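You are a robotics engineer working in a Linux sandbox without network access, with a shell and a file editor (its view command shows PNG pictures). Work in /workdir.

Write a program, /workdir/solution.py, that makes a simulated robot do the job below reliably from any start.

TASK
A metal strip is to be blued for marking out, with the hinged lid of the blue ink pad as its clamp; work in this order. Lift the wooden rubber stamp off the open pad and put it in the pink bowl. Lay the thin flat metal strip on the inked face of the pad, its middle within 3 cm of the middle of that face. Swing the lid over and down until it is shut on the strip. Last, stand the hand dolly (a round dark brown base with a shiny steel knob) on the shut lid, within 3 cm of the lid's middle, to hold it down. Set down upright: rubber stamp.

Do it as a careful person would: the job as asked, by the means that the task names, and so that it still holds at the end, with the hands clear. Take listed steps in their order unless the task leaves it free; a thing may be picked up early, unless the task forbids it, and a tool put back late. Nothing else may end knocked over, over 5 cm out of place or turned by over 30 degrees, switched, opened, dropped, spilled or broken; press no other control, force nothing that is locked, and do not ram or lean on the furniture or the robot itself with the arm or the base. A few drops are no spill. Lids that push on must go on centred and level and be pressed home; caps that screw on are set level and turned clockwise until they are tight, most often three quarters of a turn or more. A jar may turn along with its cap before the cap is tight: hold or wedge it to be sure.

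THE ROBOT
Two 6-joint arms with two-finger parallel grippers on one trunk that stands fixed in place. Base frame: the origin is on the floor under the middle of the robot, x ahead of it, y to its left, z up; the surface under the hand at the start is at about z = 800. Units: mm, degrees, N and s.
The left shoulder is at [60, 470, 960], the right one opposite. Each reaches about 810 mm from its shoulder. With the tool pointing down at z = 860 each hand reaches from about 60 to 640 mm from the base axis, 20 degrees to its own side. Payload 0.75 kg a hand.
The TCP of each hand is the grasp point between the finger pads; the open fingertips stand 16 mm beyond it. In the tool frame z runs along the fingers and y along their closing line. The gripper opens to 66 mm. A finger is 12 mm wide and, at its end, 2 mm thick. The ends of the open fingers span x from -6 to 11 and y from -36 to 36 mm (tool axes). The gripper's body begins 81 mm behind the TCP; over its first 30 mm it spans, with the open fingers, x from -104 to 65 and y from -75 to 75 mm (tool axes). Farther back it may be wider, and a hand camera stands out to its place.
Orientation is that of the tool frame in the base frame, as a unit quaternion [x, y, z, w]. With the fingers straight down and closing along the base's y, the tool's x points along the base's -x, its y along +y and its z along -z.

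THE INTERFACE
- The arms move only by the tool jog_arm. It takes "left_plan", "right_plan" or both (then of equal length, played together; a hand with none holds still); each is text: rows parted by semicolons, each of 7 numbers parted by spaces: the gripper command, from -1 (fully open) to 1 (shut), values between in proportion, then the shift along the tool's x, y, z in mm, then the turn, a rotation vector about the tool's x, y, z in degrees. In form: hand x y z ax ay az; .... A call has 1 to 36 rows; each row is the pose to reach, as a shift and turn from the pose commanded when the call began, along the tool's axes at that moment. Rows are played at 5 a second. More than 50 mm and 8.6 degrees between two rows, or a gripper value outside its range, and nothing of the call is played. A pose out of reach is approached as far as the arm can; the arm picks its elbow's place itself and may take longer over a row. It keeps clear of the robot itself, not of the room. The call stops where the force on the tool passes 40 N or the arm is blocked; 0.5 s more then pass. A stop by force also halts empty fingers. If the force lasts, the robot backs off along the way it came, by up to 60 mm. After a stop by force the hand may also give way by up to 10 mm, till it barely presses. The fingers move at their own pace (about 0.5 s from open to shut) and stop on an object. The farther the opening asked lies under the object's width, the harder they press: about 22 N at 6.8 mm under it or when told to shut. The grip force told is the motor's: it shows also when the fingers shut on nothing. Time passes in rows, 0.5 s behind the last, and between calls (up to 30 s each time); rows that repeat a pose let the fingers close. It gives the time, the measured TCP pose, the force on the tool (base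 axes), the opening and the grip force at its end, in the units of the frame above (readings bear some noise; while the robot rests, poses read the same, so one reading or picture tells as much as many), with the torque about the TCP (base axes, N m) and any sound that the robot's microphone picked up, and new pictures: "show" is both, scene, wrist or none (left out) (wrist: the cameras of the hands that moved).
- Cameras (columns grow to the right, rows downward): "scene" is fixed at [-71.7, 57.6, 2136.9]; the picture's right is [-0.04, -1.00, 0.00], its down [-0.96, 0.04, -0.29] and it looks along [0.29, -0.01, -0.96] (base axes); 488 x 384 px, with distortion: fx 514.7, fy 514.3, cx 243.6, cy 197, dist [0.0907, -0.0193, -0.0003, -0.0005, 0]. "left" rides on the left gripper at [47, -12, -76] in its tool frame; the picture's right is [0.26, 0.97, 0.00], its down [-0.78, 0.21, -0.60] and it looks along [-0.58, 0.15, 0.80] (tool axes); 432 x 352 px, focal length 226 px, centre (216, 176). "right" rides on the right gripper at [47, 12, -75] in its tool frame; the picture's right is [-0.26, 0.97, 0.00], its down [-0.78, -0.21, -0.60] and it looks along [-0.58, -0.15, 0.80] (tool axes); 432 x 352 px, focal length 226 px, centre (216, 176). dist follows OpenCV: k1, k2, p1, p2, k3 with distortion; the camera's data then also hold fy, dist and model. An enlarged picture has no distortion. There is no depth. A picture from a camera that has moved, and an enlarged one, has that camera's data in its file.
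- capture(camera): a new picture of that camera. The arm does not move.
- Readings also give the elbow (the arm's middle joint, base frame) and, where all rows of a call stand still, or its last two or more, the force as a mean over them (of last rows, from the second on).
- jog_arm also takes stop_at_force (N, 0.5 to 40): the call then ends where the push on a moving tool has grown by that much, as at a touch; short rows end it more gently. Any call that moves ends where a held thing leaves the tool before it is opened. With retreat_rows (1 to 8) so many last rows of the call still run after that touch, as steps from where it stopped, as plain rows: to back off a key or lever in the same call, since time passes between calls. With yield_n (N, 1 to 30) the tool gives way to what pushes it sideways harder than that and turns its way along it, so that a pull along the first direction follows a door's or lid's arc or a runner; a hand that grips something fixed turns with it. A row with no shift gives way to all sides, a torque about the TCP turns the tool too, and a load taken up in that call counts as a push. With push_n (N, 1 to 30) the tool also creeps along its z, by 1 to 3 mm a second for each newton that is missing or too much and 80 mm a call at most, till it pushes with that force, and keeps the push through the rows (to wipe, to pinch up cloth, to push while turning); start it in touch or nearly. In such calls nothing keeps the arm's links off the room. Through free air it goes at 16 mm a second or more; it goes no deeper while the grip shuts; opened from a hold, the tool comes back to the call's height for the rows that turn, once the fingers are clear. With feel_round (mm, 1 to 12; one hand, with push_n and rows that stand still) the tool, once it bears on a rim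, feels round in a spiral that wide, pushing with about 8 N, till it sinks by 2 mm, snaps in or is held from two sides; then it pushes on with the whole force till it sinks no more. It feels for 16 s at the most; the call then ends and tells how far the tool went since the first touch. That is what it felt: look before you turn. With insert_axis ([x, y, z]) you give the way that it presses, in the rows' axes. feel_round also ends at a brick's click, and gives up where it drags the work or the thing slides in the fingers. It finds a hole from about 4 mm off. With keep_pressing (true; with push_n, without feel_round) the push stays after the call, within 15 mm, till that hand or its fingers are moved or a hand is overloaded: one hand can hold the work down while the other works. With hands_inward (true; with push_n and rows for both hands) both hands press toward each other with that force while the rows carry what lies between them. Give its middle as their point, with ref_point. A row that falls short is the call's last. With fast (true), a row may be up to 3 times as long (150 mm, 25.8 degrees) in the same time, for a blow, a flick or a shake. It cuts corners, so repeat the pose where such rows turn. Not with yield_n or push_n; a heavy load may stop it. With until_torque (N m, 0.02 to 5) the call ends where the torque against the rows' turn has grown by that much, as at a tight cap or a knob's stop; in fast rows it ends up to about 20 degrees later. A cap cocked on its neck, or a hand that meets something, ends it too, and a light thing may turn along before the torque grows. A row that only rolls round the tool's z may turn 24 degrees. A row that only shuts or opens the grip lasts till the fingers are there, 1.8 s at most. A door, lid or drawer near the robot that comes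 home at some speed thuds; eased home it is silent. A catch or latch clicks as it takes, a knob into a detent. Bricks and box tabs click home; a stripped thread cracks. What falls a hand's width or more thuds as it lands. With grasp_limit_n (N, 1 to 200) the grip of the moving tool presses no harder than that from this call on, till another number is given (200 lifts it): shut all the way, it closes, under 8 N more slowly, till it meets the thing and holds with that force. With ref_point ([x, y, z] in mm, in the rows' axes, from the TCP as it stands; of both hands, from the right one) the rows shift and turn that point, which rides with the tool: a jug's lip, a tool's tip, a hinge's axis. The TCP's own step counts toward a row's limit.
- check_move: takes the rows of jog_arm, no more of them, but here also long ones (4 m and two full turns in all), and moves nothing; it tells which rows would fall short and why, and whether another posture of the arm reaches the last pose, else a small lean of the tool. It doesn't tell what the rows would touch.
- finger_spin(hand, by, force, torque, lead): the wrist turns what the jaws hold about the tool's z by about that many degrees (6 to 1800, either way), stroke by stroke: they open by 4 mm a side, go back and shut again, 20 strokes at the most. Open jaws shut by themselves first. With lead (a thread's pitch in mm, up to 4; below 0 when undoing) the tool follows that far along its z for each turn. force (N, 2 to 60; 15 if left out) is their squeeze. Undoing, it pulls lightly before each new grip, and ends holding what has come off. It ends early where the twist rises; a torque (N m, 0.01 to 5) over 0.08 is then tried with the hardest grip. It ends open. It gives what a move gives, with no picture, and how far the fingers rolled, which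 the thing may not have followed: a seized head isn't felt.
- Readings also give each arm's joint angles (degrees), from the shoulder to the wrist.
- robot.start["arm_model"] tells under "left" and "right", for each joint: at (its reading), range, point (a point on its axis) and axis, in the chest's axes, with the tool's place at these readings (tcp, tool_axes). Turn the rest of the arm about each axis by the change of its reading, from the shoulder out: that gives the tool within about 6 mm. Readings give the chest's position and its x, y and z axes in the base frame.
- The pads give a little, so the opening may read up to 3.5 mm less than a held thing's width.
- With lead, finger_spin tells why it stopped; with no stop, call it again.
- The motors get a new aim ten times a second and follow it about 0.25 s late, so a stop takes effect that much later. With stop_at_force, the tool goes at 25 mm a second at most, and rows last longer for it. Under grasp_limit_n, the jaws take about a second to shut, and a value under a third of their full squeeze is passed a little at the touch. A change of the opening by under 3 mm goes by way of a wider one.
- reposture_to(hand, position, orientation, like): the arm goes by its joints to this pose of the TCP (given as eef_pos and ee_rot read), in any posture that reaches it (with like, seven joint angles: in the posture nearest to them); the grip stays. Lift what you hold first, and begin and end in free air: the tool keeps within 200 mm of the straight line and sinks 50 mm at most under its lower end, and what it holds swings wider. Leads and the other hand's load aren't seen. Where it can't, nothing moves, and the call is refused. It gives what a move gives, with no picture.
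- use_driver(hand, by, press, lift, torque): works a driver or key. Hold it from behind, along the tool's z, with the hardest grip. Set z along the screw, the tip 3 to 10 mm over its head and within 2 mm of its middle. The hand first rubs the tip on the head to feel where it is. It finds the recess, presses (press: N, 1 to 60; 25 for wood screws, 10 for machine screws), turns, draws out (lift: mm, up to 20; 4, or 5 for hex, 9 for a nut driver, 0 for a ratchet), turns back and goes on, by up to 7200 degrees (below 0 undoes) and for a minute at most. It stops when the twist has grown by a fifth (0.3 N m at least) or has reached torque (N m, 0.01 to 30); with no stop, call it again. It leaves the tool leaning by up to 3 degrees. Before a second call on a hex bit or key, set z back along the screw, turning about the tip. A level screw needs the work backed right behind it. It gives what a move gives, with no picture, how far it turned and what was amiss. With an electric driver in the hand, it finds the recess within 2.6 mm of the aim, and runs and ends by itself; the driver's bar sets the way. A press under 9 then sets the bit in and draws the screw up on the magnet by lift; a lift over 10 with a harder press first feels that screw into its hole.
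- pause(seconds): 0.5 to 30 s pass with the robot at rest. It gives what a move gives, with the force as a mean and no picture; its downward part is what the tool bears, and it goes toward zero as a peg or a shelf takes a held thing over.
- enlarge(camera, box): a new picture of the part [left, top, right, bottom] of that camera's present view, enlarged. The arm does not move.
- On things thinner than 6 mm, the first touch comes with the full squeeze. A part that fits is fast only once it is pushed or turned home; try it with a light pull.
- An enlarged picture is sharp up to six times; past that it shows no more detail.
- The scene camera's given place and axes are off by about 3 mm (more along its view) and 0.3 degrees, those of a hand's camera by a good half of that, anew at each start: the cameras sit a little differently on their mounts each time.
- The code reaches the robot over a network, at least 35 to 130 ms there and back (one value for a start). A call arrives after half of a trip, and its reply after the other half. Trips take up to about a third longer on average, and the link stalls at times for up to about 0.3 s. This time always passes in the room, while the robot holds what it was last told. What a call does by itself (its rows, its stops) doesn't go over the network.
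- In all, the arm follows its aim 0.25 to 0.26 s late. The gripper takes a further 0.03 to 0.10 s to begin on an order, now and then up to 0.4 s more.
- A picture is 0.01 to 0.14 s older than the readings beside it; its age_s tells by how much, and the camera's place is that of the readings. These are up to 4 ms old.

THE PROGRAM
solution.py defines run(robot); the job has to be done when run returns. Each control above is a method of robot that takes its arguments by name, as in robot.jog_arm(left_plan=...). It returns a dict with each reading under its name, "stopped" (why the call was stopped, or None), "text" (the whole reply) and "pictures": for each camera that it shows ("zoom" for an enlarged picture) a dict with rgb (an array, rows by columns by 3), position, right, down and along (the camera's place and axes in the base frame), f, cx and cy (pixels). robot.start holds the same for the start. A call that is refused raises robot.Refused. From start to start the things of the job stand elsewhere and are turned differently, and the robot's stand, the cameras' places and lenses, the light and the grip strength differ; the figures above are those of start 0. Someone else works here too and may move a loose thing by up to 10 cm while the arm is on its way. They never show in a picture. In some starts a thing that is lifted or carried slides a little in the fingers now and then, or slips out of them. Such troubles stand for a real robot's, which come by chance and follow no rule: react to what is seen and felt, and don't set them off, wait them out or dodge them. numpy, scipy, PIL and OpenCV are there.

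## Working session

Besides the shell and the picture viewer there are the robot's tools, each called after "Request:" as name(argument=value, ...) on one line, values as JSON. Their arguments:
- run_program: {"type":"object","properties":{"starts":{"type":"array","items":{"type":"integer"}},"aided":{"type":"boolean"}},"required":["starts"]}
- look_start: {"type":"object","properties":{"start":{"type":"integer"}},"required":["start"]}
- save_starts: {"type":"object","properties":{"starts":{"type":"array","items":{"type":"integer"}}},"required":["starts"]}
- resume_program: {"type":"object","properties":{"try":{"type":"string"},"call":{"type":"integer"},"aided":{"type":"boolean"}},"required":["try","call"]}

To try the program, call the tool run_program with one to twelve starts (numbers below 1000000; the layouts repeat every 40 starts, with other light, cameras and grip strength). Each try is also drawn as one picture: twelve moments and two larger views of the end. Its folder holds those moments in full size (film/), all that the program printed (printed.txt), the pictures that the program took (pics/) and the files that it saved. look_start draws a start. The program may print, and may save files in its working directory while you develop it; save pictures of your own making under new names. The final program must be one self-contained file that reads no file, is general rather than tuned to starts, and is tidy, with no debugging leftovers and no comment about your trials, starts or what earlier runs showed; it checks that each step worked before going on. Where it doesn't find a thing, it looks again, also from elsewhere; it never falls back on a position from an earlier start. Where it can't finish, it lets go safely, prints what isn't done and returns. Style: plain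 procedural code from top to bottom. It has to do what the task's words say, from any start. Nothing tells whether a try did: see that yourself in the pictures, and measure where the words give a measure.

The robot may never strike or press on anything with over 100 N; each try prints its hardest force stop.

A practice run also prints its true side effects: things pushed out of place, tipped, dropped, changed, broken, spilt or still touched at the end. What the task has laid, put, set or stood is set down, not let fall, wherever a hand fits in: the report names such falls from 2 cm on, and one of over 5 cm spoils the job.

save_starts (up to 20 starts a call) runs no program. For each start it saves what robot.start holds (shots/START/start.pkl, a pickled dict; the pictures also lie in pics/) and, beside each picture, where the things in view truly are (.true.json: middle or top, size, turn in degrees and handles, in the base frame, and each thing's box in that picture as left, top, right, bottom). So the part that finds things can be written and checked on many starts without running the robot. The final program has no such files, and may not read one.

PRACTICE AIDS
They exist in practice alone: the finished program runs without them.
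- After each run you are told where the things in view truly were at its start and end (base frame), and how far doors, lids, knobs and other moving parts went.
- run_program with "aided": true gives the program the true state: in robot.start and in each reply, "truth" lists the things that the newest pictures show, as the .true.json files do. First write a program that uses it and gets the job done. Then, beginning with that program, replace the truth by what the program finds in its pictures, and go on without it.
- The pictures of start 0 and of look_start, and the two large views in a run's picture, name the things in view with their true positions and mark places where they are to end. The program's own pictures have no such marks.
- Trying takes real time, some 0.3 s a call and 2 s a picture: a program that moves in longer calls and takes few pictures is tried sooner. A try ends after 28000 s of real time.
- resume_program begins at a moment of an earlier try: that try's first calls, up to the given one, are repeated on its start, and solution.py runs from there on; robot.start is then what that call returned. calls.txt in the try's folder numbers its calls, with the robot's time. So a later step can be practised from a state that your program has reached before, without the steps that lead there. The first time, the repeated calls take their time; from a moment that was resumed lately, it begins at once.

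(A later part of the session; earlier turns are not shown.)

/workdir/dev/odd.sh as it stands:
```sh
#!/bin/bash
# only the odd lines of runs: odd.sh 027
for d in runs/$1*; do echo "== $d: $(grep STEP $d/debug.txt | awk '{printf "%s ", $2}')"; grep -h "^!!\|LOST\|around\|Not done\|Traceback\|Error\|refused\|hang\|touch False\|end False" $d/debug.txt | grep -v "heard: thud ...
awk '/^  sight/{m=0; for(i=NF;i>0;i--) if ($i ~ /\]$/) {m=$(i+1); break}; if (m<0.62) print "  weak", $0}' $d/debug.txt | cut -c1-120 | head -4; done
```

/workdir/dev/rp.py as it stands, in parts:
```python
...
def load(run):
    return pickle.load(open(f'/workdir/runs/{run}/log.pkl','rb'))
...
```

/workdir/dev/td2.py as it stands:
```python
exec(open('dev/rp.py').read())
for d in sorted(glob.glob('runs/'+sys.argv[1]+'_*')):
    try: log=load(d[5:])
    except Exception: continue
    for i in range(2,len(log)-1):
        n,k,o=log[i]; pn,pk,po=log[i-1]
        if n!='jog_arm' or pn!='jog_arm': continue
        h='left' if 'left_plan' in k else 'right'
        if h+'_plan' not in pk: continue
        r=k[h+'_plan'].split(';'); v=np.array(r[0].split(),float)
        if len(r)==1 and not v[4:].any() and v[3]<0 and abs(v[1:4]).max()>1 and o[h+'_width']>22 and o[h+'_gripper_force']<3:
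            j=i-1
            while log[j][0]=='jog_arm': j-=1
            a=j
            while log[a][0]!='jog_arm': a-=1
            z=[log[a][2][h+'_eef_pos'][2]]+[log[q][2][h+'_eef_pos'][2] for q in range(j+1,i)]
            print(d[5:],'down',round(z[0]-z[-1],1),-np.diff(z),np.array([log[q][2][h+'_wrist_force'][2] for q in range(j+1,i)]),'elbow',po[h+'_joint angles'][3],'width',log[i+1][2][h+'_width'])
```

Request:
run_program(starts=[264,274,235,246,251,244,247,146], aided=true)

```text
start 264: the program ran to its end; ended at 179 s after 138 calls; force stops 0; side effects: none; picture: runs/053_start264/film.png
truly, at the start (base frame, mm): rubber stamp middle [328.0, 50.0, 851.0], turned -90.0 degrees; pink bowl top [542.0, -162.0, 804.0], turned -36.0 degrees; aluminium offcut middle [355.0, 267.0, 801.0], turned -90.0 degrees; ink pad middle [338.0, 50.0, 806.0], turned -90.0 degrees; ink pad lid middle [399.0, 50.0, 841.0], turned to 120.6 degrees (shut 0.0, open 170.0); hand dolly middle [272.0, -195.0, 831.0], turned -111.0 degrees; pink bowl middle [542.0, -162.0, 828.0], turned -36.0 degrees; wood chip middle [488.0, 220.0, 802.0], turned -90.0 degrees
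truly, at the end (base frame, mm): rubber stamp middle [543.0, -160.0, 842.0], turned -120.0 degrees; pink bowl top [544.0, -161.0, 804.0], turned -36.0 degrees; ink pad middle [341.0, 52.0, 806.0], turned -90.0 degrees; ink pad lid middle [340.0, 52.0, 817.0], turned to 0.6 degrees (shut 0.0, open 170.0); hand dolly middle [340.0, 53.0, 850.0], turned -102.0 degrees; wood chip middle [488.0, 220.0, 802.0], turned -90.0 degrees; large loaf tin set middle [645.0, -500.0, 855.0], turned -90.0 degrees
truly, parts that move: ink pad lid turns from 0 (shut) to 170 (open) degrees: 120.6 at the start, 0.2 to 122.1 on the way, 0.6 at the end

start 274: the program ran to its end; ended at 191 s after 150 calls; force stops 0; side effects: none; picture: runs/053_start274/film.png
truly, at the start (base frame, mm): rubber stamp middle [493.0, -50.0, 851.0], turned -90.0 degrees; pink bowl top [670.0, -187.0, 804.0], turned 6.0 degrees; aluminium offcut middle [568.0, 21.0, 801.0], turned -90.0 degrees; ink pad middle [503.0, -50.0, 806.0], turned -90.0 degrees; ink pad lid middle [564.0, -50.0, 841.0], turned to 120.6 degrees (shut 0.0, open 170.0); hand dolly middle [312.0, -236.0, 831.0], turned -142.0 degrees; pink bowl middle [670.0, -187.0, 828.0], turned 6.0 degrees
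truly, at the end (base frame, mm): rubber stamp middle [671.0, -186.0, 842.0], turned -113.0 degrees; pink bowl top [671.0, -187.0, 804.0], turned 6.0 degrees; aluminium offcut middle [499.0, -52.0, 814.0], turned -68.0 degrees; ink pad middle [502.0, -52.0, 806.0], turned -89.0 degrees; ink pad lid middle [501.0, -52.0, 817.0], turned to 0.6 degrees (shut 0.0, open 170.0); hand dolly middle [503.0, -55.0, 850.0], turned -143.0 degrees
truly, parts that move: ink pad lid turns from 0 (shut) to 170 (open) degrees: 120.6 at the start, 0.3 to 121.1 on the way, 0.6 at the end

start 235: the program ran to its end; ended at 179 s after 146 calls; force stops 0; side effects: none; picture: runs/053_start235/film.png
truly, at the start (base frame, mm): rubber stamp middle [530.0, 50.0, 851.0], turned -90.0 degrees; pink bowl top [656.0, -150.0, 804.0], turned -132.0 degrees; aluminium offcut middle [623.0, 212.0, 801.0], turned -90.0 degrees; ink pad middle [540.0, 50.0, 806.0], turned -90.0 degrees; ink pad lid middle [601.0, 50.0, 841.0], turned to 120.6 degrees (shut 0.0, open 170.0); hand dolly middle [443.0, -151.0, 831.0], turned -119.0 degrees; pink bowl middle [656.0, -150.0, 828.0], turned -132.0 degrees
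truly, at the end (base frame, mm): rubber stamp middle [659.0, -151.0, 842.0], turned -108.0 degrees; ink pad middle [535.0, 50.0, 806.0], turned -90.0 degrees; ink pad lid middle [534.0, 50.0, 817.0], turned to 0.7 degrees (shut 0.0, open 170.0); hand dolly middle [537.0, 56.0, 850.0], turned -90.0 degrees; large loaf tin set middle [645.0, -500.0, 855.0], turned -90.0 degrees
truly, parts that move: ink pad lid turns from 0 (shut) to 170 (open) degrees: 120.6 at the start, 0.3 to 121.2 on the way, 0.7 at the end

start 246: the program ran to its end; ended at 204 s after 170 calls; force stops 1, the hardest at 40 N; side effects: none; picture: runs/053_start246/film.png
truly, at the start (base frame, mm): rubber stamp middle [624.0, 150.0, 851.0], turned -90.0 degrees; pink bowl top [595.0, -77.0, 804.0], turned -78.0 degrees; aluminium offcut middle [623.0, 285.0, 801.0], turned -90.0 degrees; ink pad middle [634.0, 150.0, 806.0], turned -90.0 degrees; ink pad lid middle [695.0, 150.0, 841.0], turned to 120.6 degrees (shut 0.0, open 170.0); hand dolly middle [478.0, 138.0, 831.0], turned 27.0 degrees; pink bowl middle [595.0, -77.0, 828.0], turned -78.0 degrees
truly, at the end (base frame, mm): rubber stamp middle [595.0, -77.0, 842.0], turned -134.0 degrees; aluminium offcut middle [669.0, 167.0, 811.0], turned -82.0 degrees; ink pad middle [611.0, 165.0, 806.0], turned -87.0 degrees; ink pad lid middle [686.0, 169.0, 812.0], turned to 170.0 degrees (shut 0.0, open 170.0); hand dolly middle [478.0, 138.0, 831.0], turned 27.0 degrees
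truly, parts that move: ink pad lid turns from 0 (shut) to 170 (open) degrees: 120.6 at the start, 120.6 to 170 on the way, 170 at the end

start 251: the program ran to its end; ended at 174 s after 136 calls; force stops 0; side effects: none; picture: runs/053_start251/film.png
truly, at the start (base frame, mm): rubber stamp middle [501.0, 50.0, 851.0], turned -90.0 degrees; pink bowl top [658.0, -169.0, 804.0], turned -116.0 degrees; aluminium offcut middle [594.0, 184.0, 801.0], turned -90.0 degrees; ink pad middle [511.0, 50.0, 806.0], turned -90.0 degrees; ink pad lid middle [572.0, 50.0, 841.0], turned to 120.6 degrees (shut 0.0, open 170.0); hand dolly middle [377.0, -184.0, 831.0], turned 25.0 degrees; wood chip middle [661.0, 220.0, 802.0], turned -90.0 degrees
truly, at the end (base frame, mm): rubber stamp middle [660.0, -166.0, 842.0], turned -113.0 degrees; pink bowl top [659.0, -169.0, 804.0], turned -116.0 degrees; ink pad middle [507.0, 51.0, 806.0], turned -90.0 degrees; ink pad lid middle [507.0, 51.0, 817.0], turned to 0.6 degrees (shut 0.0, open 170.0); hand dolly middle [502.0, 52.0, 850.0], turned 12.0 degrees
truly, parts that move: ink pad lid turns from 0 (shut) to 170 (open) degrees: 120.6 at the start, 0.2 to 120.9 on the way, 0.6 at the end

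start 244: the program ran to its end; ended at 175 s after 139 calls; force stops 0; side effects: none; picture: runs/053_start244/film.png
truly, at the start (base frame, mm): rubber stamp middle [512.0, 50.0, 851.0], turned -90.0 degrees; pink bowl top [707.0, -167.0, 804.0], turned 111.0 degrees; aluminium offcut middle [444.0, 232.0, 801.0], turned -90.0 degrees; ink pad middle [522.0, 50.0, 806.0], turned -90.0 degrees; ink pad lid middle [583.0, 50.0, 841.0], turned to 120.6 degrees (shut 0.0, open 170.0); hand dolly middle [392.0, -214.0, 831.0], turned -29.0 degrees; wood chip middle [672.0, 220.0, 802.0], turned -90.0 degrees; pink bowl middle [707.0, -167.0, 828.0], turned 111.0 degrees
truly, at the end (base frame, mm): rubber stamp middle [714.0, -167.0, 842.0], turned -109.0 degrees; ink pad middle [524.0, 52.0, 806.0], turned -90.0 degrees; ink pad lid middle [523.0, 52.0, 816.0], turned to 0.6 degrees (shut 0.0, open 170.0); hand dolly middle [521.0, 55.0, 850.0], turned -37.0 degrees
truly, parts that move: ink pad lid turns from 0 (shut) to 170 (open) degrees: 120.6 at the start, 0.2 to 121 on the way, 0.6 at the end

start 247: the program ran to its end; ended at 178 s after 137 calls; force stops 0; side effects: none; picture: runs/053_start247/film.png
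truly, at the start (base frame, mm): rubber stamp middle [440.0, 62.0, 851.0], turned -90.0 degrees; pink bowl top [656.0, -114.0, 804.0], turned 23.0 degrees; aluminium offcut middle [409.0, 240.0, 801.0], turned -90.0 degrees; ink pad middle [450.0, 62.0, 806.0], turned -90.0 degrees; ink pad lid middle [511.0, 62.0, 841.0], turned to 120.6 degrees (shut 0.0, open 170.0); hand dolly middle [313.0, 55.0, 831.0], turned -180.0 degrees; pink bowl middle [656.0, -114.0, 828.0], turned 23.0 degrees; wood chip middle [600.0, 232.0, 802.0], turned -90.0 degrees
truly, at the end (base frame, mm): rubber stamp middle [658.0, -112.0, 842.0], turned -114.0 degrees; pink bowl top [657.0, -114.0, 804.0], turned 23.0 degrees; ink pad middle [450.0, 63.0, 806.0], turned -90.0 degrees; ink pad lid middle [449.0, 63.0, 817.0], turned to 0.6 degrees (shut 0.0, open 170.0); hand dolly middle [450.0, 60.0, 850.0], turned -167.0 degrees
truly, parts that move: ink pad lid turns from 0 (shut) to 170 (open) degrees: 120.6 at the start, 0.5 to 121.5 on the way, 0.6 at the end

start 146: the program ran to its end; ended at 193 s after 151 calls; force stops 0; side effects: none; picture: runs/053_start146/film.png
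truly, at the start (base frame, mm): rubber stamp middle [560.0, -50.0, 851.0], turned -90.0 degrees; pink bowl top [704.0, -230.0, 804.0], turned 177.0 degrees; aluminium offcut middle [650.0, 178.0, 801.0], turned -90.0 degrees; ink pad middle [570.0, -50.0, 806.0], turned -90.0 degrees; ink pad lid middle [631.0, -50.0, 841.0], turned to 120.6 degrees (shut 0.0, open 170.0); hand dolly middle [433.0, -293.0, 831.0], turned -139.0 degrees; pink bowl middle [704.0, -230.0, 828.0], turned 177.0 degrees
truly, at the end (base frame, mm): rubber stamp middle [707.0, -228.0, 842.0], turned -111.0 degrees; aluminium offcut middle [568.0, -52.0, 814.0], turned -116.0 degrees; ink pad middle [569.0, -50.0, 806.0], turned -91.0 degrees; ink pad lid middle [568.0, -50.0, 817.0], turned to 0.6 degrees (shut 0.0, open 170.0); hand dolly middle [566.0, -51.0, 850.0], turned -124.0 degrees
truly, parts that move: ink pad lid turns from 0 (shut) to 170 (open) degrees: 120.6 at the start, 0.3 to 121.9 on the way, 0.6 at the end
```

```bash
cd /workdir && cp dev/final_v3.py solution.py; dev/odd.sh 053 4; grep -h "touch\|  width 0" runs/053*/debug.txt | cut -c1-120 | paste - - - ; sed -i "s/glob.glob('runs\/02\[678\]_\*')+glob.glob('runs\/04\[456\]_\*')+glob.glob('runs\/05\[02-9\]_\*')/glob.glob('runs\/'+sys.argv[1]+'_*')/" dev/td2.py dev/td.py; python dev/td2.py 053 | cut -c1-170
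```

```text
== runs/053_start146: stamp strip lid lid dolly 
== runs/053_start235: stamp strip lid lid dolly 
  weak   sight dolly [-0.3 -0.4  0.5] [0. 0. 0.] 0.55
  weak   sight pad [-2.3 -0.5 -0.1] [ 0.   0.  -0.2] 0.32 0.0 0.11
  weak   sight pad [0.1 0.4 0.1] [ 0.  -0.  -0.1] 0.53 0.0 0.0
== runs/053_start244: stamp strip lid lid dolly 
  weak   sight dolly [-0.5 -0.1  0.2] [-0. -0.  0.] 0.52
  weak   sight pad [-1.8 -1.9 -0.1] [ 0.  -0.  -0.6] 0.24 0.0 1.48
== runs/053_start246: stamp stamp strip lid lid strip strip strip strip strip strip strip strip strip strip strip 
!! stopped 126 stopped in row 3 (left hand): the force on the tool passed its limit at 40 N (the readings are from after the stop); the commanded pose
  end False False [ 29.7   0.1 -10.8] ([648.0, 151.0, 829.0], -91.0, 42, 137.8)
Not done: the strip does not lie on the pad
Not done: the lid is not shut
== runs/053_start247: stamp strip lid lid dolly 
== runs/053_start251: stamp strip lid lid dolly 
  weak   sight dolly [-0.  -0.2 -0. ] [-0.  0. -0.] 0.61
  weak   sight pad [-2.1  0.4 -0.4] [-0.  -0.   1.1] 0.46 0.0 2.21
== runs/053_start264: stamp strip lid lid dolly 
== runs/053_start274: stamp strip lid lid dolly 
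  around strip [227.7 190.2 800. ] 0.31
  around strip [297.7 413.9 800. ] 0.36
  around strip [ 283.8 -435.8  800. ] 0.54
  around strip [565.1  24.7 800. ] 0.31
  touch True [ 2.5  1.6 -0.8] tilt 0.5	  touch True [ 0.4 -2.6  3. ] tilt 6.4	  touch True [ 2.3  0.7 -3.1] tilt 0.7
  touch True [ 2.8 -1.2 -0.2] tilt 1.2	  touch True [ 2.2 -3.2  2. ] tilt 0.5	  touch True [ 2.3  2.4 -2. ] tilt 0.7
  touch True [3.6 1.5 1. ] tilt 1.3	  touch True [ 1.6 -2.1  2.3] tilt 0.8	  touch True [ 0.6  0.9 -0.5] tilt 0.9
  touch True [ 0.4 -0.4 -0.3] tilt 0.5	  touch True [ 2.6  0.1 -2.2] tilt 0.5	  touch True [ 2.9 -2.2  1.3] tilt 0.7
  touch True [ 2.1  1.5 -0.4] tilt 0.4	  touch True [ 0.7 -3.   3. ] tilt 0.4	  touch True [ 0.1 -2.8  1.6] tilt 0.7
  touch True [1.9 2.6 0.3] tilt 1.0	  touch True [ 2.8 -0.2  0.6] tilt 0.7	  touch True [0.7 2.5 2.7] tilt 0.8
  touch True [2.8 0.3 1.5] tilt 0.7	  touch True [-1.5  0.9  3.8] tilt 0.3	  touch True [-0.1  1.6  0.7] tilt 0.5
  touch True [ 1.9  1.3 -0.4] tilt 0.8	  touch True [-0.3  1.5  1.2] tilt 0.2	  touch True [ 1.3 -2.6  0.4] tilt 0.4
053_start146 down 5.9 [ 0.9  1.9  2.5  0.3 -0.   0.1  0.2] [ 5.8  5.7  7.6  8.4  8.2  7.4 11.2] elbow 77.0 width 48.8
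053_start235 down 8.1 [ 1.   2.7  1.8  1.7  1.1 -0.2] [4.4 3.7 4.3 4.6 7.  9.5] elbow 57.2 width 48.8
053_start244 down 9.3 [ 2.8  2.6  3.   0.9 -0.  -0. ] [ 5.3  6.   5.9 10.  15.6 19.2] elbow 101.6 width 14.8
053_start246 down 5.2 [ 3.   2.1  0.2 -0.1] [ 6.9  6.1  8.7 11.6] elbow 49.9 width 15.1
053_start247 down 10.8 [ 2.4  3.3  2.6  1.8  0.7 -0. ] [ 6.5  5.5  4.9  5.8 11.7 16. ] elbow 101.9 width 14.9
053_start251 down 8.5 [2.5 2.9 2.8 0.1 0.1 0.1] [ 3.8  5.5  6.7  7.8  9.5 13.5] elbow 54.0 width 14.8
053_start264 down 7.8 [ 2.4  3.4  2.  -0.  -0. ] [ 6.3  5.9 10.2 14.9 22. ] elbow 116.0 width 15.0
053_start274 down 4.4 [ 1.7  1.5  0.5  0.9  0.1 -0.3] [4.7 5.4 3.9 5.8 6.9 8.5] elbow 40.2 width 14.9
```

```bash
cd /workdir; cmp solution.py dev/final_v3.py && echo "solution.py = final_v3"; sed -n '/STEP lid 1/,/STEP strip 3/p' runs/053_start246/debug.txt | grep -v "scene [bd]\|scene stamp" | cut -c1-200; python - <<'E'
exec(open('dev/rp.py').read())
log=load('053_start246')
for i in list(range(98,134)):
    n,k,o=log[i]
    if n=='jog_arm':
        h='left' if 'left_plan' in k else 'right'
        rows=k[h+'_plan'].split(';')
        print(i,h,len(rows),rows[-1],np.array(o[h+'_eef_pos']),np.array(o[h+'_wrist_force']),np.array(o[h+'_joint angles']),bool(o['stopped']))
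    else: print(i,n,k)
E
```

```text
solution.py = final_v3
STEP lid 1 clock 121.5
lid [-73.  38.   8.] left 75.7 z [ 44.3 -38.6 -80.9] x [ 18.6  92.3 -33.8] 61.3 ([633.0, 153.0, 806.0], -90.0, 0, 121.5)
  locate left 141 [-0.6 -0.  -0.1] [-0.7  3.1  3.7] [-3.3  1.3  2.8]
  locate left 110 [ 0.4 -0.   0.2] [-0.   3.9  4.2] [-3.3  1.4  3. ]
  sight pad [ 0.1 -0.5 -1.4] [0. 0. 1.] 0.9 120.45 120.83
  locate left 56 [-0.   0.3  0.1] [0.3 4.9 4.3] [-3.3  1.5  3. ]
  sight pad [0.  0.5 0.1] [ 0.  -0.  -0.6] 0.91 120.83 120.85
  end True False [ 0.   3.7 -2.9] ([627.0, 153.0, 806.0], -87.0, 0, 170.0)
  scene pad [624.7 152.2 800. ] 3.2 170.0 1.0
  scene strip [625.7 148.7 813. ] 44.8 0.0 1.0
STEP lid 2 clock 153.3
lid [-73.  38.   8.] left 185.9 z [ 44.1 -38.8 -80.9] x [ 13.9  92.  -36.6] 62.6 ([627.0, 153.0, 806.0], -87.0, 0, 170.0)
  locate left 182 [-0.1  0.1 -0.2] [-0.5  3.4  3.9] [-3.3  1.3  2.8]
  locate left 99 [ 0.2 -0.1 -0.1] [0.2 4.8 4.2] [-3.4  1.4  3. ]
  sight pad [-0.1 -0.5 -1.4] [ 0.   0.  -0.6] 0.86 170.0 170.0
!! stopped 126 stopped in row 3 (left hand): the force on the tool passed its limit at 40 N (the readings are from after the stop); the commanded pose is now the measured one
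  end False False [ 29.7   0.1 -10.8] ([648.0, 151.0, 829.0], -91.0, 42, 137.8)
  scene pad [608.7 164.9 800. ] 2.9 170.0 1.0
  scene strip [666.5 165.7 813. ] 8.4 0.0 1.0
STEP strip 2 clock 178.9
  scene pad [608.8 164.8 800. ] 2.9 170.0 1.0
  scene strip [666.5 165.8 813. ] 8.4 0.0 1.0
STEP strip 3 clock 178.9
98 capture {'camera': 'left'}
99 left 2 -1.000 -2.147 9.079 -14.244 -5.956 -3.159 0.153 [655.3 211.4 934.6] [25.8 -9.5 -0.1] [ 20.2  41.8   0.   56.9  14.2  49.2 -85.8] False
100 capture {'camera': 'left'}
101 left 9 -1.000 15.768 -20.835 99.193 1.187 0.300 -0.006 [687.7 192.8 861.8] [-23.6   8.6   2.3] [ 20.8  55.4   0.   45.5  14.5  46.1 -86.4] False
102 left 1 -1.000 -13.899 16.812 -26.351 -1.651 -0.259 0.469 [686.7 191.1 869.4] [21.5 -7.1 -4.8] [ 21.1  54.6   0.   45.6  13.8  46.3 -85.2] False
103 left 1 -1.000 10.193 -26.092 28.842 3.475 0.343 -0.229 [683.8 190.1 861.3] [-18.8   7.5   1.6] [ 21.2  55.3   0.   45.4  14.2  47.  -85.6] False
104 left 1 -1.000 -6.911 18.196 -23.156 -2.952 -0.471 0.471 [684.6 189.5 861. ] [ 29.9 -12.   -3.1] [ 21.2  55.5   0.   45.2  14.3  46.8 -85.8] False
105 left 1 -1.000 2.414 1.833 -1.970 -0.327 0.509 0.295 [684.8 191.  861.1] [14.2 -6.5 -7. ] [ 21.2  55.3   0.   45.6  13.8  46.6 -86. ] False
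106 capture {'camera': 'left'}
107 left 5 -1.000 14.648 -20.403 38.746 1.459 -0.069 -1.258 [694.3 191.2 846.6] [ 3.4 -2.5  5.1] [ 20.7  58.1   0.   43.3  14.9  44.9 -86.7] False
108 left 2 -1.000 -10.017 6.048 -18.676 -0.033 0.058 0.405 [687.1 194.3 839.8] [26.5 -9.8 -4.6] [ 20.8  57.4   0.   45.5  14.5  45.1 -85.9] False
109 left 2 -1.000 2.821 -11.774 22.046 1.253 -0.325 0.557 [689.3 189.1 840.5] [-25.6   9.9   2.1] [ 21.   58.4   0.   43.6  14.9  45.7 -87. ] False
110 left 1 -1.000 -5.931 17.836 -23.123 -2.885 0.185 -0.001 [688.7 187.9 840.3] [ 30.9 -10.2  -5.6] [ 21.2  58.    0.   44.5  14.5  44.7 -86.4] False
111 left 1 -1.000 1.277 6.668 -5.749 -0.209 -0.434 -0.569 [689.9 188.8 846.1] [ 0.1 -0.5 -7.7] [ 21.1  57.9   0.   43.6  14.5  45.7 -86. ] False
112 left 24 -1.000 -17.660 -40.360 -36.683 0.680 -0.077 0.684 [638.  193.3 866. ] [23.  -8.5 -4.4] [ 22.6  43.5   0.   67.5  16.2  36.2 -88. ] False
113 left 5 -1.000 4.191 -2.485 -49.341 0.715 0.225 -0.216 [614.8 211.1 905.5] [19.3 -8.3 -4.4] [ 21.7  34.9   0.   75.   16.7  37.7 -89.3] False
114 left 23 -1.000 114.044 -272.934 -357.371 6.908 42.062 -93.578 [ 249.8  468.2 1038.7] [10.2 -1.6  2.2] [  2.9 -32.8   0.  124.   -2.2  88.3   0.1] False
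115 capture {'camera': 'scene'}
116 enlarge {'camera': 'scene', 'box': [182, 140, 388, 303]}
117 enlarge {'camera': 'scene', 'box': [163, 220, 371, 384]}
118 enlarge {'camera': 'scene', 'box': [117, 142, 324, 305]}
119 left 20 -1.000 -421.141 -231.038 92.189 -4.244 -34.846 91.233 [657.8 226.6 940.1] [-23.2   7.5  -3.6] [ 19.2  44.    0.   50.   11.3  57.9 -80.9] False
120 capture {'camera': 'left'}
121 left 5 -1.000 7.101 -9.808 60.936 -3.602 -2.811 0.207 [676.6 214.2 884.8] [ 2.3 -2.1  4.6] [ 19.1  49.3   0.   52.6  15.8  46.3 -85.8] False
122 capture {'camera': 'left'}
123 left 10 -1.000 7.265 -4.722 78.849 -0.437 0.105 -0.167 [710.3 190.5 832.2] [-26.6   9.5  11.9] [ 20.2  64.6   0.   33.5  14.8  47.5 -83.2] False
124 left 3 -1.000 7.858 -14.558 15.388 1.862 0.618 0.459 [713.2 189.5 831.2] [-23.9   8.7  21.5] [ 20.2  66.6   0.   29.7  14.5  49.6 -82.7] False
125 left 3 -1.000 -1.885 3.155 -8.393 -1.019 0.116 0.426 [711.3 189.6 831.8] [16.7 -6.  15.7] [ 20.3  64.5   0.   34.1  14.8  46.4 -83.4] False
126 left 3 -1.000 17.842 -36.252 34.188 4.793 1.261 -0.537 [711.8 189.6 832.3] [22.4 -7.6  2.8] [ 20.2  64.4   0.   34.4  15.4  46.  -83.7] True
127 left 3 -1.000 10.410 -18.573 17.342 2.978 1.262 -0.029 [713.7 190.5 833.9] [-15.4   5.7  10. ] [ 20.1  65.9   0.   30.6  14.5  49.  -83.1] False
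128 left 3 -1.000 10.057 -22.763 18.720 2.250 0.901 -0.069 [713.7 191.2 831.3] [-8.5  4.5 17.6] [ 20.1  65.4   0.   32.4  14.7  47.3 -82.8] False
129 left 5 -1.000 -9.261 20.191 -74.599 -2.537 -1.172 0.218 [679.6 209.1 837.1] [ 28.5 -11.   -2.8] [ 19.5  54.7   0.   51.   16.4  43.7 -86.2] False
130 left 24 -1.000 103.769 -296.829 -437.847 5.634 41.317 -90.151 [ 251.3  474.4 1036.5] [9.7 1.1 4.2] [  1.3 -32.    0.  123.9  -2.5  88.2  -1.5] False
131 capture {'camera': 'scene'}
132 enlarge {'camera': 'scene', 'box': [175, 135, 382, 297]}
133 enlarge {'camera': 'scene', 'box': [163, 220, 371, 384]}
```

View /workdir/runs/053_start246/film.png

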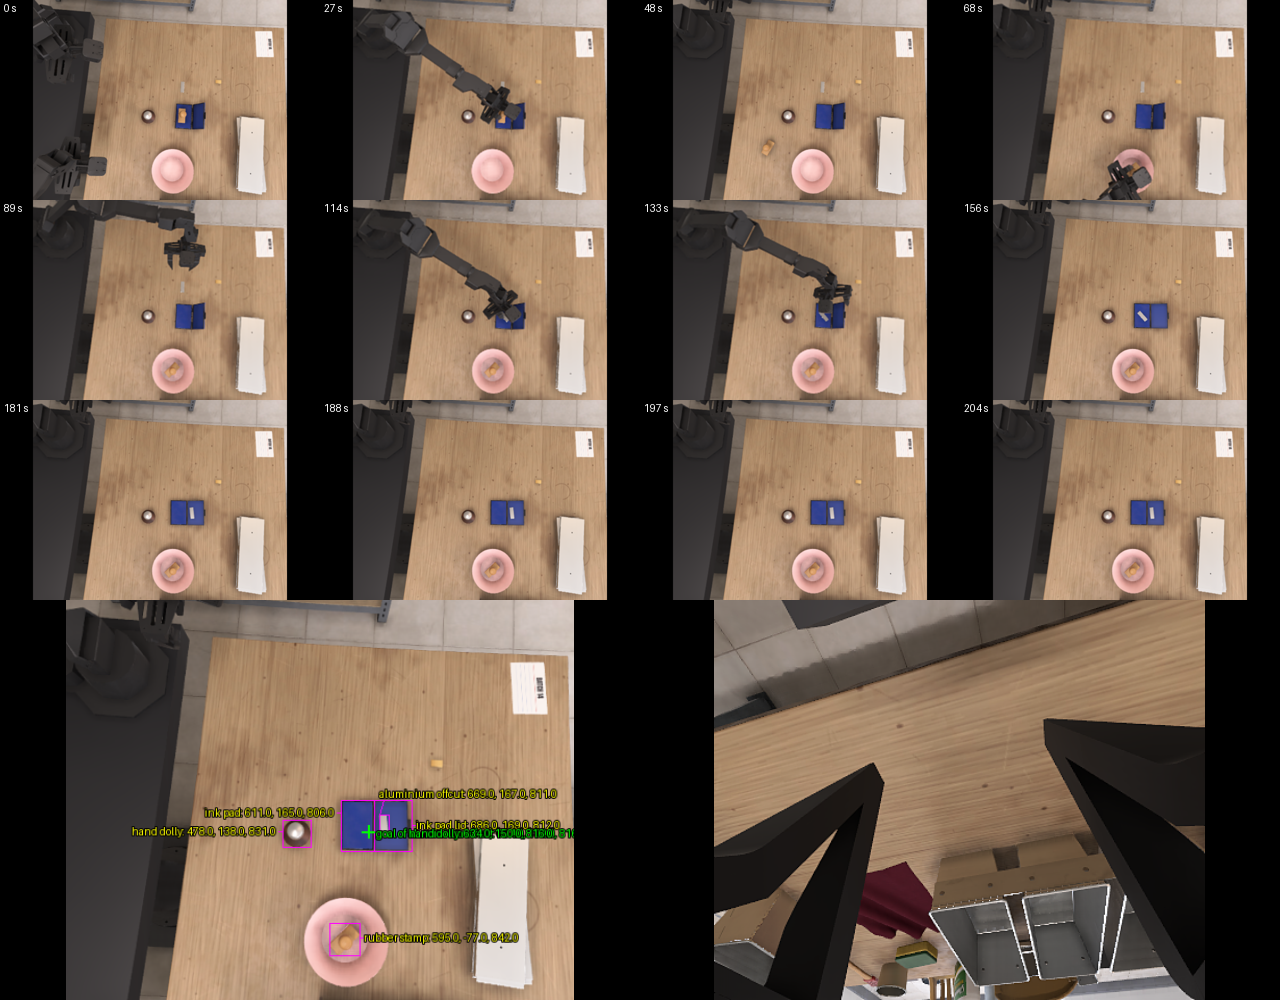

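```bash
cd /workdir && ls && ls dev src && wc -l src/* solution.py && cat src/2_motion.py
```

```text
dev
pics
runs
shots
solution.py
src
start0
dev:
__pycache__
a.png
an1.py
an2.py
audit.py
audit2.py
b.png
build.py
cal.py
chk.py
col.py
dbg.sh
ea.py
ed.py
el.py
es.py
final_v1.py
final_v2.py
final_v3.py
fl.py
g.py
harness.py
kf.py
kin.py
lays.py
lb.pkl
lb.py
lb2.py
lb3.py
lib.py
m.py
m0.png
m10.png
m20.png
m30.png
mod.py
mont.py
moves.pkl
odd.sh
reach.py
reg.py
reg2.py
replay.py
rp.py
side.py
src_v1
src_v2
src_v3
src_v4
src_v5
src_v6
st.py
stub.py
sum.sh
tab.py
tb.py
td.py
td2.py
tf.py
tl.py
tp.py
tpad.py
tpad2.py
tpad3.py
tpad4.py
ts.py
tu.py
tv.py
tz.py
use.sh
v1.py
v2.py
v3.py
v4.py
v5.py
x.py
x_body.py
x_dangle.py
x_drop.py
x_edge.py
x_flip.py
x_grip.py
x_half.py
x_lid.py
x_lid2.py
x_move.py
x_pad.py
x_scene.py

src:
0_note.py
1_vision.py
2_motion.py
3_job.py
     2 src/0_note.py
   464 src/1_vision.py
   375 src/2_motion.py
   675 src/3_job.py
  1468 solution.py
  2984 total


# ---------------------------------------------------------------- moving the arms

HANDS = ("left", "right")
JOINTS = [0, 1, 3, 4, 5, 6]
OPEN, TIP, FLANK = 66.0, 16.0, 0.25
STRETCHED = 60.0
TRUNK = box((0, 168), (-600, 600), (TABLE - 50, TABLE + 50))
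TIP_CORNER = np.array([6.5, 0.0, TIP])
# Spreads of an arm's hidden errors: its joints' offsets, then shift and turn of the map and of its camera's mount.
ERROR_SPREAD = np.r_[0.6, 0.4, 0.4, 2.2, 1.5, 2.4, np.repeat([4.5, 0.2, 1.5, 0.15], 3)]
ERROR_DRIFT = np.repeat([0.0, 0.0, 0.3, 0.04, 0.0, 0.0], 3)
LOCATING_NOISE = np.repeat([0.4, 0.07], 3)


def make_rig(robot):
    """Everything that is known about the robot and the table."""
    rig = {"robot": robot, "now": robot.start, "things": {}, "tint": {}, "done": {}, "failed": [], "fell": set(),
           "map": np.zeros(MAP_GRID.shape[:2], np.float32)}
    for hand in HANDS:
        model = robot.start["arm_model"][hand]
        points = np.array(model["point"])[JOINTS] + robot.start["chest position"]
        axes = np.array(model["axis"])[JOINTS]
        tcp = np.array(model["tcp"]) + robot.start["chest position"]
        rig[hand] = {"at": np.array(model["at"])[JOINTS], "range": np.array(model["range"])[JOINTS],
                     "points": points, "axes": axes / np.linalg.norm(axes, axis=1)[:, None], "tcp": tcp,
                     "tool": Rotation.from_matrix(np.array(model["tool_axes"]).T).as_matrix(),
                     "links": np.linalg.norm(np.diff([points[1], points[2], points[4], tcp], axis=0), axis=1),
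                     "shoulder": points[1], "way": np.zeros(6), "opening": OPEN, "held": None,
                     "errors": np.zeros(18), "doubt": np.diag(ERROR_SPREAD ** 2)}
    return rig


def forward(arm, angles):
    """The tool's place, axes and Jacobian (per degree) at these joint angles."""
    R, t, axes, points = np.eye(3), np.zeros(3), [], []
    for axis, point, change in zip(arm["axes"], arm["points"], np.radians(angles - arm["at"])):
        axes.append(R @ axis)
        points.append(R @ point + t)
        joint = cv2.Rodrigues(axis * change)[0]
        t, R = t + R @ (point - joint @ point), R @ joint
    p = R @ arm["tcp"] + t
    return p, R @ arm["tool"], np.c_[np.radians(np.cross(axes, p - np.array(points))), axes].T


def inverse(arm, p, R, angles):
    """The joint angles near the given ones that put the tool at this pose."""
    scale = np.array([1, 1, 1, 3, 3, 3])
    for _ in range(25):
        place, axes, jacobian = forward(arm, angles)
        miss, jacobian = np.r_[p - place, turn_of(R @ axes.T)] * scale, jacobian * scale[:, None]
        step = np.linalg.solve(jacobian.T @ jacobian + 0.02 * np.eye(6), jacobian.T @ miss)
        angles = angles + step / max(1.0, np.abs(step).max() / 15)
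        if np.abs(step).max() < 0.01:
            break
    return angles


def posture(arm, p, R):
    """The upper arm's slope, the bends of elbow and wrist and the rolls of forearm and hand at this pose."""
    upper, fore, hand = arm["links"]
    reach = p - R[:, 2] * hand - arm["shoulder"]
    length = np.linalg.norm(reach)
    elbow = np.arccos(np.clip((length ** 2 - upper ** 2 - fore ** 2) / (2 * upper * fore), -1, 1))
    droop = np.arcsin(reach[2] / length) - np.arctan2(upper * np.sin(elbow), fore + upper * np.cos(elbow))
    x, y, z = R.T @ turn(UP * heading(reach)) @ turn([0, -np.degrees(droop), 0])
    return np.degrees([droop + elbow, elbow, np.arccos(np.clip(z[0], -1, 1)),
                       np.arctan2(z[1], -z[2]), np.arctan2(y[0], -x[0])])


def friction_lag(arm, angles, way):
    """How far each joint rests from its command after it has moved this way (+1 or -1; 0 for a slack joint)."""
    p, R, _ = forward(arm, angles)
    lever = flat_distance(p - R[:, 2] * arm["links"][2], arm["shoulder"])
    rising = np.array([-0.12, -0.65, -0.4, -0.25, -0.3, -0.2])
    falling = np.array([0.12, max(0.6, 0.0045 * lever - 0.4), 0.6, 0.25, 0.35, 0.2])
    return rising * (way > 0) + falling * (way < 0)


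def read_pose(rig, hand):
    return np.array(rig["now"][hand + "_eef_pos"]), Rotation.from_quat(rig["now"][hand + "_ee_rot"]).as_matrix()


def read_angles(rig, hand):
    return np.array(rig["now"][hand + "_joint angles"])[JOINTS]


def error_terms(arm, angles):
    """How each hidden error shifts and turns the tool at these joint angles."""
    _, R, jacobian = forward(arm, angles)
    return np.c_[jacobian, np.eye(6), np.kron(np.eye(2), R)]


def correction(arm, angles):
    """The shift and the turn from the tool's pose as read to its true one."""
    error = error_terms(arm, angles) @ arm["errors"]
    return error[:3], turn(error[3:])


def learn_errors(arm, angles, shift, twist):
    """Update the hidden errors by a measured correction, as a Kalman filter does."""
    terms, doubt = error_terms(arm, angles), arm["doubt"] + np.diag(ERROR_DRIFT ** 2)
    gain = doubt @ terms.T @ np.linalg.inv(terms @ doubt @ terms.T + np.diag(LOCATING_NOISE ** 2))
    arm["errors"] = arm["errors"] + gain @ (np.r_[shift, turn_of(twist)] - terms @ arm["errors"])
    arm["doubt"] = doubt - gain @ terms @ doubt


def tool_pose(rig, hand):
    """Where the tool truly is."""
    (p, R), (shift, twist) = read_pose(rig, hand), correction(rig[hand], read_angles(rig, hand))
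    return p + shift, twist @ R


def between(a, b, step, degrees=5.0):
    """Evenly spaced poses after a, up to b."""
    swing = turn_of(b[1] @ a[1].T)
    count = int(np.ceil(max(np.linalg.norm(b[0] - a[0]) / step, np.linalg.norm(swing) / degrees, 1e-6)))
    return [(a[0] + (b[0] - a[0]) * k / count, turn(swing * k / count) @ a[1]) for k in range(1, count + 1)]


def route(arm, a, b, step):
    """Poses after a, up to b, turning the way round that keeps the hand's roll within its range."""
    swing = turn_of(b[1] @ a[1].T)
    if np.linalg.norm(swing) < 120:
        return between(a, b, step)
    roll = (posture(arm, *a)[4] + posture(arm, *b)[4]) / 2
    middle = min((((a[0] + b[0]) / 2, turn(UP * yaw) @ turn(swing / 2) @ a[1]) for yaw in (0, 180)),
                 key=lambda pose: abs(posture(arm, *pose)[4] - roll))
    return between(a, middle, step) + between(middle, b, step)


def jog(rig, hand, rows, **options):
    """Play rows of (opening, shift, turn). True if nothing stopped them."""
    plan = ";".join(" ".join(f"{value:.3f}" for value in (1 - 2 * opening / OPEN, *shift, *swing))
                    for opening, shift, swing in rows)
    rig["now"] = rig["robot"].jog_arm(**{hand + "_plan": plan}, **options)
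    rig[hand]["opening"] = rows[-1][0]
    if rig["now"]["stopped"]:
        rig[hand]["way"] = np.zeros(6)
    return not rig["now"]["stopped"]


def aims_along(arm, angles, path):
    """The commands that take the tool along a path, leading each joint by its friction lag.

    The first is the present command; each comes with the number of its pose on the path.
    """
    aims, rested = [(0, forward(arm, angles - friction_lag(arm, angles, arm["way"]))[:2])], angles
    for number, (p, R) in enumerate(path):
        shift, twist = correction(arm, angles)
        angles = inverse(arm, p - shift, twist.T @ R, angles)
        going = np.abs(angles - rested) > 0.12
        arm["way"] = np.where(going, np.sign(angles - rested), arm["way"])
        rested = np.where(going, angles, rested)
        aim = forward(arm, angles - friction_lag(arm, angles, arm["way"]))[:2]
        aims += [(number, pose) for pose in between(aims[-1][1], aim, 48, 8)]
        if len(aims) > 30:
            break
    return aims[:37]


def move(rig, hand, poses, step=25.0):
    """Take the tool through these poses, step mm a row. True if it was neither stopped nor fell short.

    In a stretched arm the joints' friction alone can read as too great a force, so it goes on after one such stop.
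    """
    arm, path, excused = rig[hand], [tool_pose(rig, hand)], False
    for pose in poses:
        path += route(arm, path[-1], pose, step)
    del path[0]
    while path:
        (_, (p0, R0)), *aims = aims_along(arm, inverse(arm, *read_pose(rig, hand), read_angles(rig, hand)), path)
        went = jog(rig, hand, [(arm["opening"], R0.T @ (p - p0), turn_of(R0.T @ R)) for _, (p, R) in aims])
        last, (aim, _) = aims[-1]
        if went and np.linalg.norm(read_pose(rig, hand)[0] - aim) < 30:
            del path[:last + 1]
        elif went or excused or "force" not in rig["now"]["stopped"] or read_angles(rig, hand)[2] > STRETCHED:
            return False
        else:
            excused = True
            del path[:np.argmin([np.linalg.norm(p - tool_pose(rig, hand)[0]) for p, _ in path[:last + 1]])]
    return True


def settle(rig, hand, pose, within=2.0, step=25.0, via=()):
    """Move to a pose and correct until the tool rests there. True if it got there unhindered."""
    for poses in ([*via, pose], [pose], [pose], [pose], [pose]):
        if not move(rig, hand, poses, step):
            return False
        p, R = tool_pose(rig, hand)
        miss = np.linalg.norm(p - pose[0])
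        if miss < within and np.linalg.norm(turn_of(R @ pose[1].T)) < within:
            break
    return miss < 3 * within + 4


def set_fingers(rig, hand, opening, rows=1):
    """Open or shut the fingers over so many rows; returns the opening that they reach."""
    openings = np.linspace(min(rig["now"][hand + "_width"], OPEN), opening, rows + 1)[1:]
    if not jog(rig, hand, [(value, np.zeros(3), np.zeros(3)) for value in (*openings, opening)]):
        jog(rig, hand, [(opening, np.zeros(3), np.zeros(3))] * 2)
    return rig["now"][hand + "_width"]


def touch_down(rig, hand, limit):
    """Lower the tool in small steps until it stalls on something, then ease the pressure. True if it stalled.

    Friction alone can hold the tool for a few steps, so the less force it meets, the longer it has to stall.
    """
    top, shortfall = tool_pose(rig, hand)[0][2], 0.0
    firm = max(rig["now"][hand + "_wrist_force"][2], 5) + 13
    while top - tool_pose(rig, hand)[0][2] < limit:
        p, R = tool_pose(rig, hand)
        if not move(rig, hand, [(p - UP * 2.5, R)]):
            return True
        sunk, force = p[2] - tool_pose(rig, hand)[0][2], rig["now"][hand + "_wrist_force"][2]
        shortfall = 2.5 - sunk + (shortfall if sunk < 1.8 else 0.0)
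        if shortfall > (1.5 if force > firm else np.interp(force, (5, 10), (11, 4.5))):
            jog(rig, hand, [(rig[hand]["opening"], R.T @ UP * (shortfall + 0.5), np.zeros(3))])
            return True
    return False


def tool_axes(azimuth, lean, roll=0.0):
    """Fingers down, leaning forward toward the azimuth, then rolled about their own axis."""
    return turn(UP * azimuth) @ turn([0, 180 - lean, 0]) @ turn(UP * roll)


def stand_off(pose, distance):
    """A pose back along the fingers and above the given one."""
    return pose[0] + unit(UP - pose[1][:, 2]) * distance, pose[1]


def backed(pose, distance):
    return pose[0] - pose[1][:, 2] * distance, pose[1]


def raised(pose, height):
    return pose[0] + UP * height, pose[1]


def azimuth_to(rig, hand, place):
    return heading(place - rig[hand]["shoulder"])


def facing(R):
    """The azimuth toward which a tool with these axes leans, or would lean."""
    return heading(np.cross(R[:, 1], UP))


def park(rig, hand):
    """Raise the hand and take it to its own side, out of the scene camera's sight lines; a load stays upright."""
    arm, (p, R) = rig[hand], tool_pose(rig, hand)
    axes = turn(-UP * facing(R)) @ R if arm["held"] else tool_axes(0, 0)
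    home = arm["shoulder"] + [190, 0, 80] + (UP + axes[:, 2]) * arm["links"][2]
    if np.linalg.norm(p - home) > 40:
        inward = unit((arm["shoulder"] - p) * [1, 1, 0])
        rise = max(0.0, TABLE + (190 if arm["held"] else 160) - p[2])
        move(rig, hand, [(p + (UP + inward * 0.3) * rise, R), (home, axes)], 35)
    wrist_flipped = read_angles(rig, hand)[4] < 0
    if wrist_flipped and not arm["held"] and tool_pose(rig, hand)[0][2] > TABLE + 150:
        with suppress(rig["robot"].Refused):
            rig["now"] = rig["robot"].reposture_to(hand=hand, position=home.tolist(),
                                                   orientation=Rotation.from_matrix(axes).as_quat().tolist(),
                                                   like=rig["robot"].start[hand + "_joint angles"])
            arm["way"] = np.zeros(6)


# ---------------------------------------------------------------- keeping clear of things

def finger_points(opening, step=6):
    """Points on the fingers, which widen from their tips like pyramids, in tool axes."""
    points = []
    for back in np.r_[0:36:step, 36:90:2 * step]:
        half = min(4 + FLANK * back, 21)
        ys = max(opening, 0.2) / 2 + np.linspace(0.08 * back, min(2 + 0.43 * back, 27), 3)
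        points.append(box(np.linspace(2.5 - half, 2.5 + half, 5), np.r_[ys, -ys], [TIP - back]))
    return np.vstack(points)


def gripper_points(opening):
    """Points on the fingers, their rail and the two cameras, in tool axes."""
    return np.vstack([finger_points(opening),
                      box((-24, 0, 24), np.linspace(-76, 76, 11), (-73, -98)),
                      box((38, 50, 62), (-26, -9, 9, 26), (-72, -85, -98)),
                      box((-120, -100, -80, -60), (-26, 0, 26), (-88, -130))])


def planes_of(points):
    return np.unique(ConvexHull(points).equations.round(4), axis=0)


def body_of(points):
    """A convex body, as its middle, its radius and the planes of its faces."""
    return points.mean(0), np.linalg.norm(points - points.mean(0), axis=1).max(), planes_of(points)


def obstacles(rig, without=()):
    """The robot's trunk and the known things as convex bodies."""
    bodies = [TRUNK]
    for kind, thing in rig["things"].items():
        parts = [points for _, points in parts_of(thing)]
        if kind == "bowl":
            wall = np.array([[44, 0, 0], [49, 0, 0], [80, 0, 56], [86, 0, 56]], float)
            parts = [thing["p"] + np.vstack([wall @ turn(UP * a).T, wall @ turn(UP * (a + 30)).T])
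                     for a in range(0, 360, 30)]
        names = ["pad", "pad", "lid", "lid"] if kind == "pad" else [kind] * len(parts)
        bodies += [part for part, name in zip(parts, names) if name not in without]
    return [body_of(points) for points in bodies]


def clearance(bodies, points, pose):
    """The gap between points that ride with the tool and the nearest body, 30 mm at most.

    The table counts only for the gripper's own body: the fingers and their load may touch it.
    """
    placed = pose[0] + points @ pose[1].T
    gap = placed[points[:, 2] < -70, 2].min(initial=TABLE + 30) - TABLE
    for middle, radius, planes in bodies:
        near = placed[np.linalg.norm(placed - middle, axis=1) < radius + gap]
        if len(near):
            gap = min(gap, (near @ planes[:, :3].T + planes[:, 3]).max(1).min())
    return gap


def strain(arm, poses):
    """Zero for poses that the arm takes with ease, more near its limits, infinite beyond them."""
    slope, elbow, wrist, forearm_roll, hand_roll = np.array([posture(arm, *pose) for pose in poses]).T
    if (slope.min() < 11 or elbow.min() < 17 or elbow.max() > 150 or wrist.min() < 10 or wrist.max() > 120
            or np.abs(forearm_roll).max() > 110 or np.abs(hand_roll).max() > 160):
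        return np.inf
    return (1.5 * max(0.0, 36 - elbow.min()) + max(0.0, 22 - wrist.min())
            + max(0.0, np.abs(hand_roll).max() - 70) / 10)


def crowding(gap):
    return np.inf if gap < 0 else 4 * max(0.0, 14 - gap) + 30 * max(0.0, 3 - gap)


def cheapest(plans):
    return min((plan for plan in plans if plan and np.isfinite(plan["cost"])), key=lambda plan: plan["cost"],
               default=None)


def clear_path(bodies, points, path):
    """The path, raised so that the points pass as low as is safe over the bodies."""
    heights = []
    for p, R in path:
        rise = 0.0
        while clearance(bodies, points, (p + UP * rise, R)) < 14 and rise < 150:
            rise += 4
        heights.append(p[2] + rise)
    return [(np.r_[p[:2], max(heights[max(0, i - 1):i + 2])], R) for i, (p, R) in enumerate(path)]


def detour(arm, bodies, start, end, height):
    """Poses from start to end, bent so that a load goes round tall things where the arm can.

    They keep to this height, or come down evenly from a start that lies well above the end.
    """
    straight = [start] + route(arm, start, end, 15)
    share = np.linspace(0, 1, len(straight))[:, None]
    line = np.array([p if start[0][2] > end[0][2] + 20 else np.r_[p[:2], height] for p, _ in straight])
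    sideways = unit(np.cross(UP, end[0] - start[0]))
    plans = []
    for bend in range(-120, 121, 30):
        for skew in (0.6, 1.0, 1.7):
            places = line + sideways * bend * np.sin(np.pi * share ** skew)
            steps = np.linalg.norm(np.gradient(places, axis=0), axis=1)
            risk = sum(np.maximum(radius + 30 - np.hypot(*(places - middle)[:, :2].T), 0) * (middle[2] - TABLE)
                       for middle, radius, _ in bodies) / 700
            path = [(place, R) for place, (_, R) in zip(places, straight)]
            plans.append({"cost": steps @ (1 + risk) + min(strain(arm, path[1::2]), 1000), "path": path})
    return [start, *cheapest(plans)["path"][1:-1], end]
```

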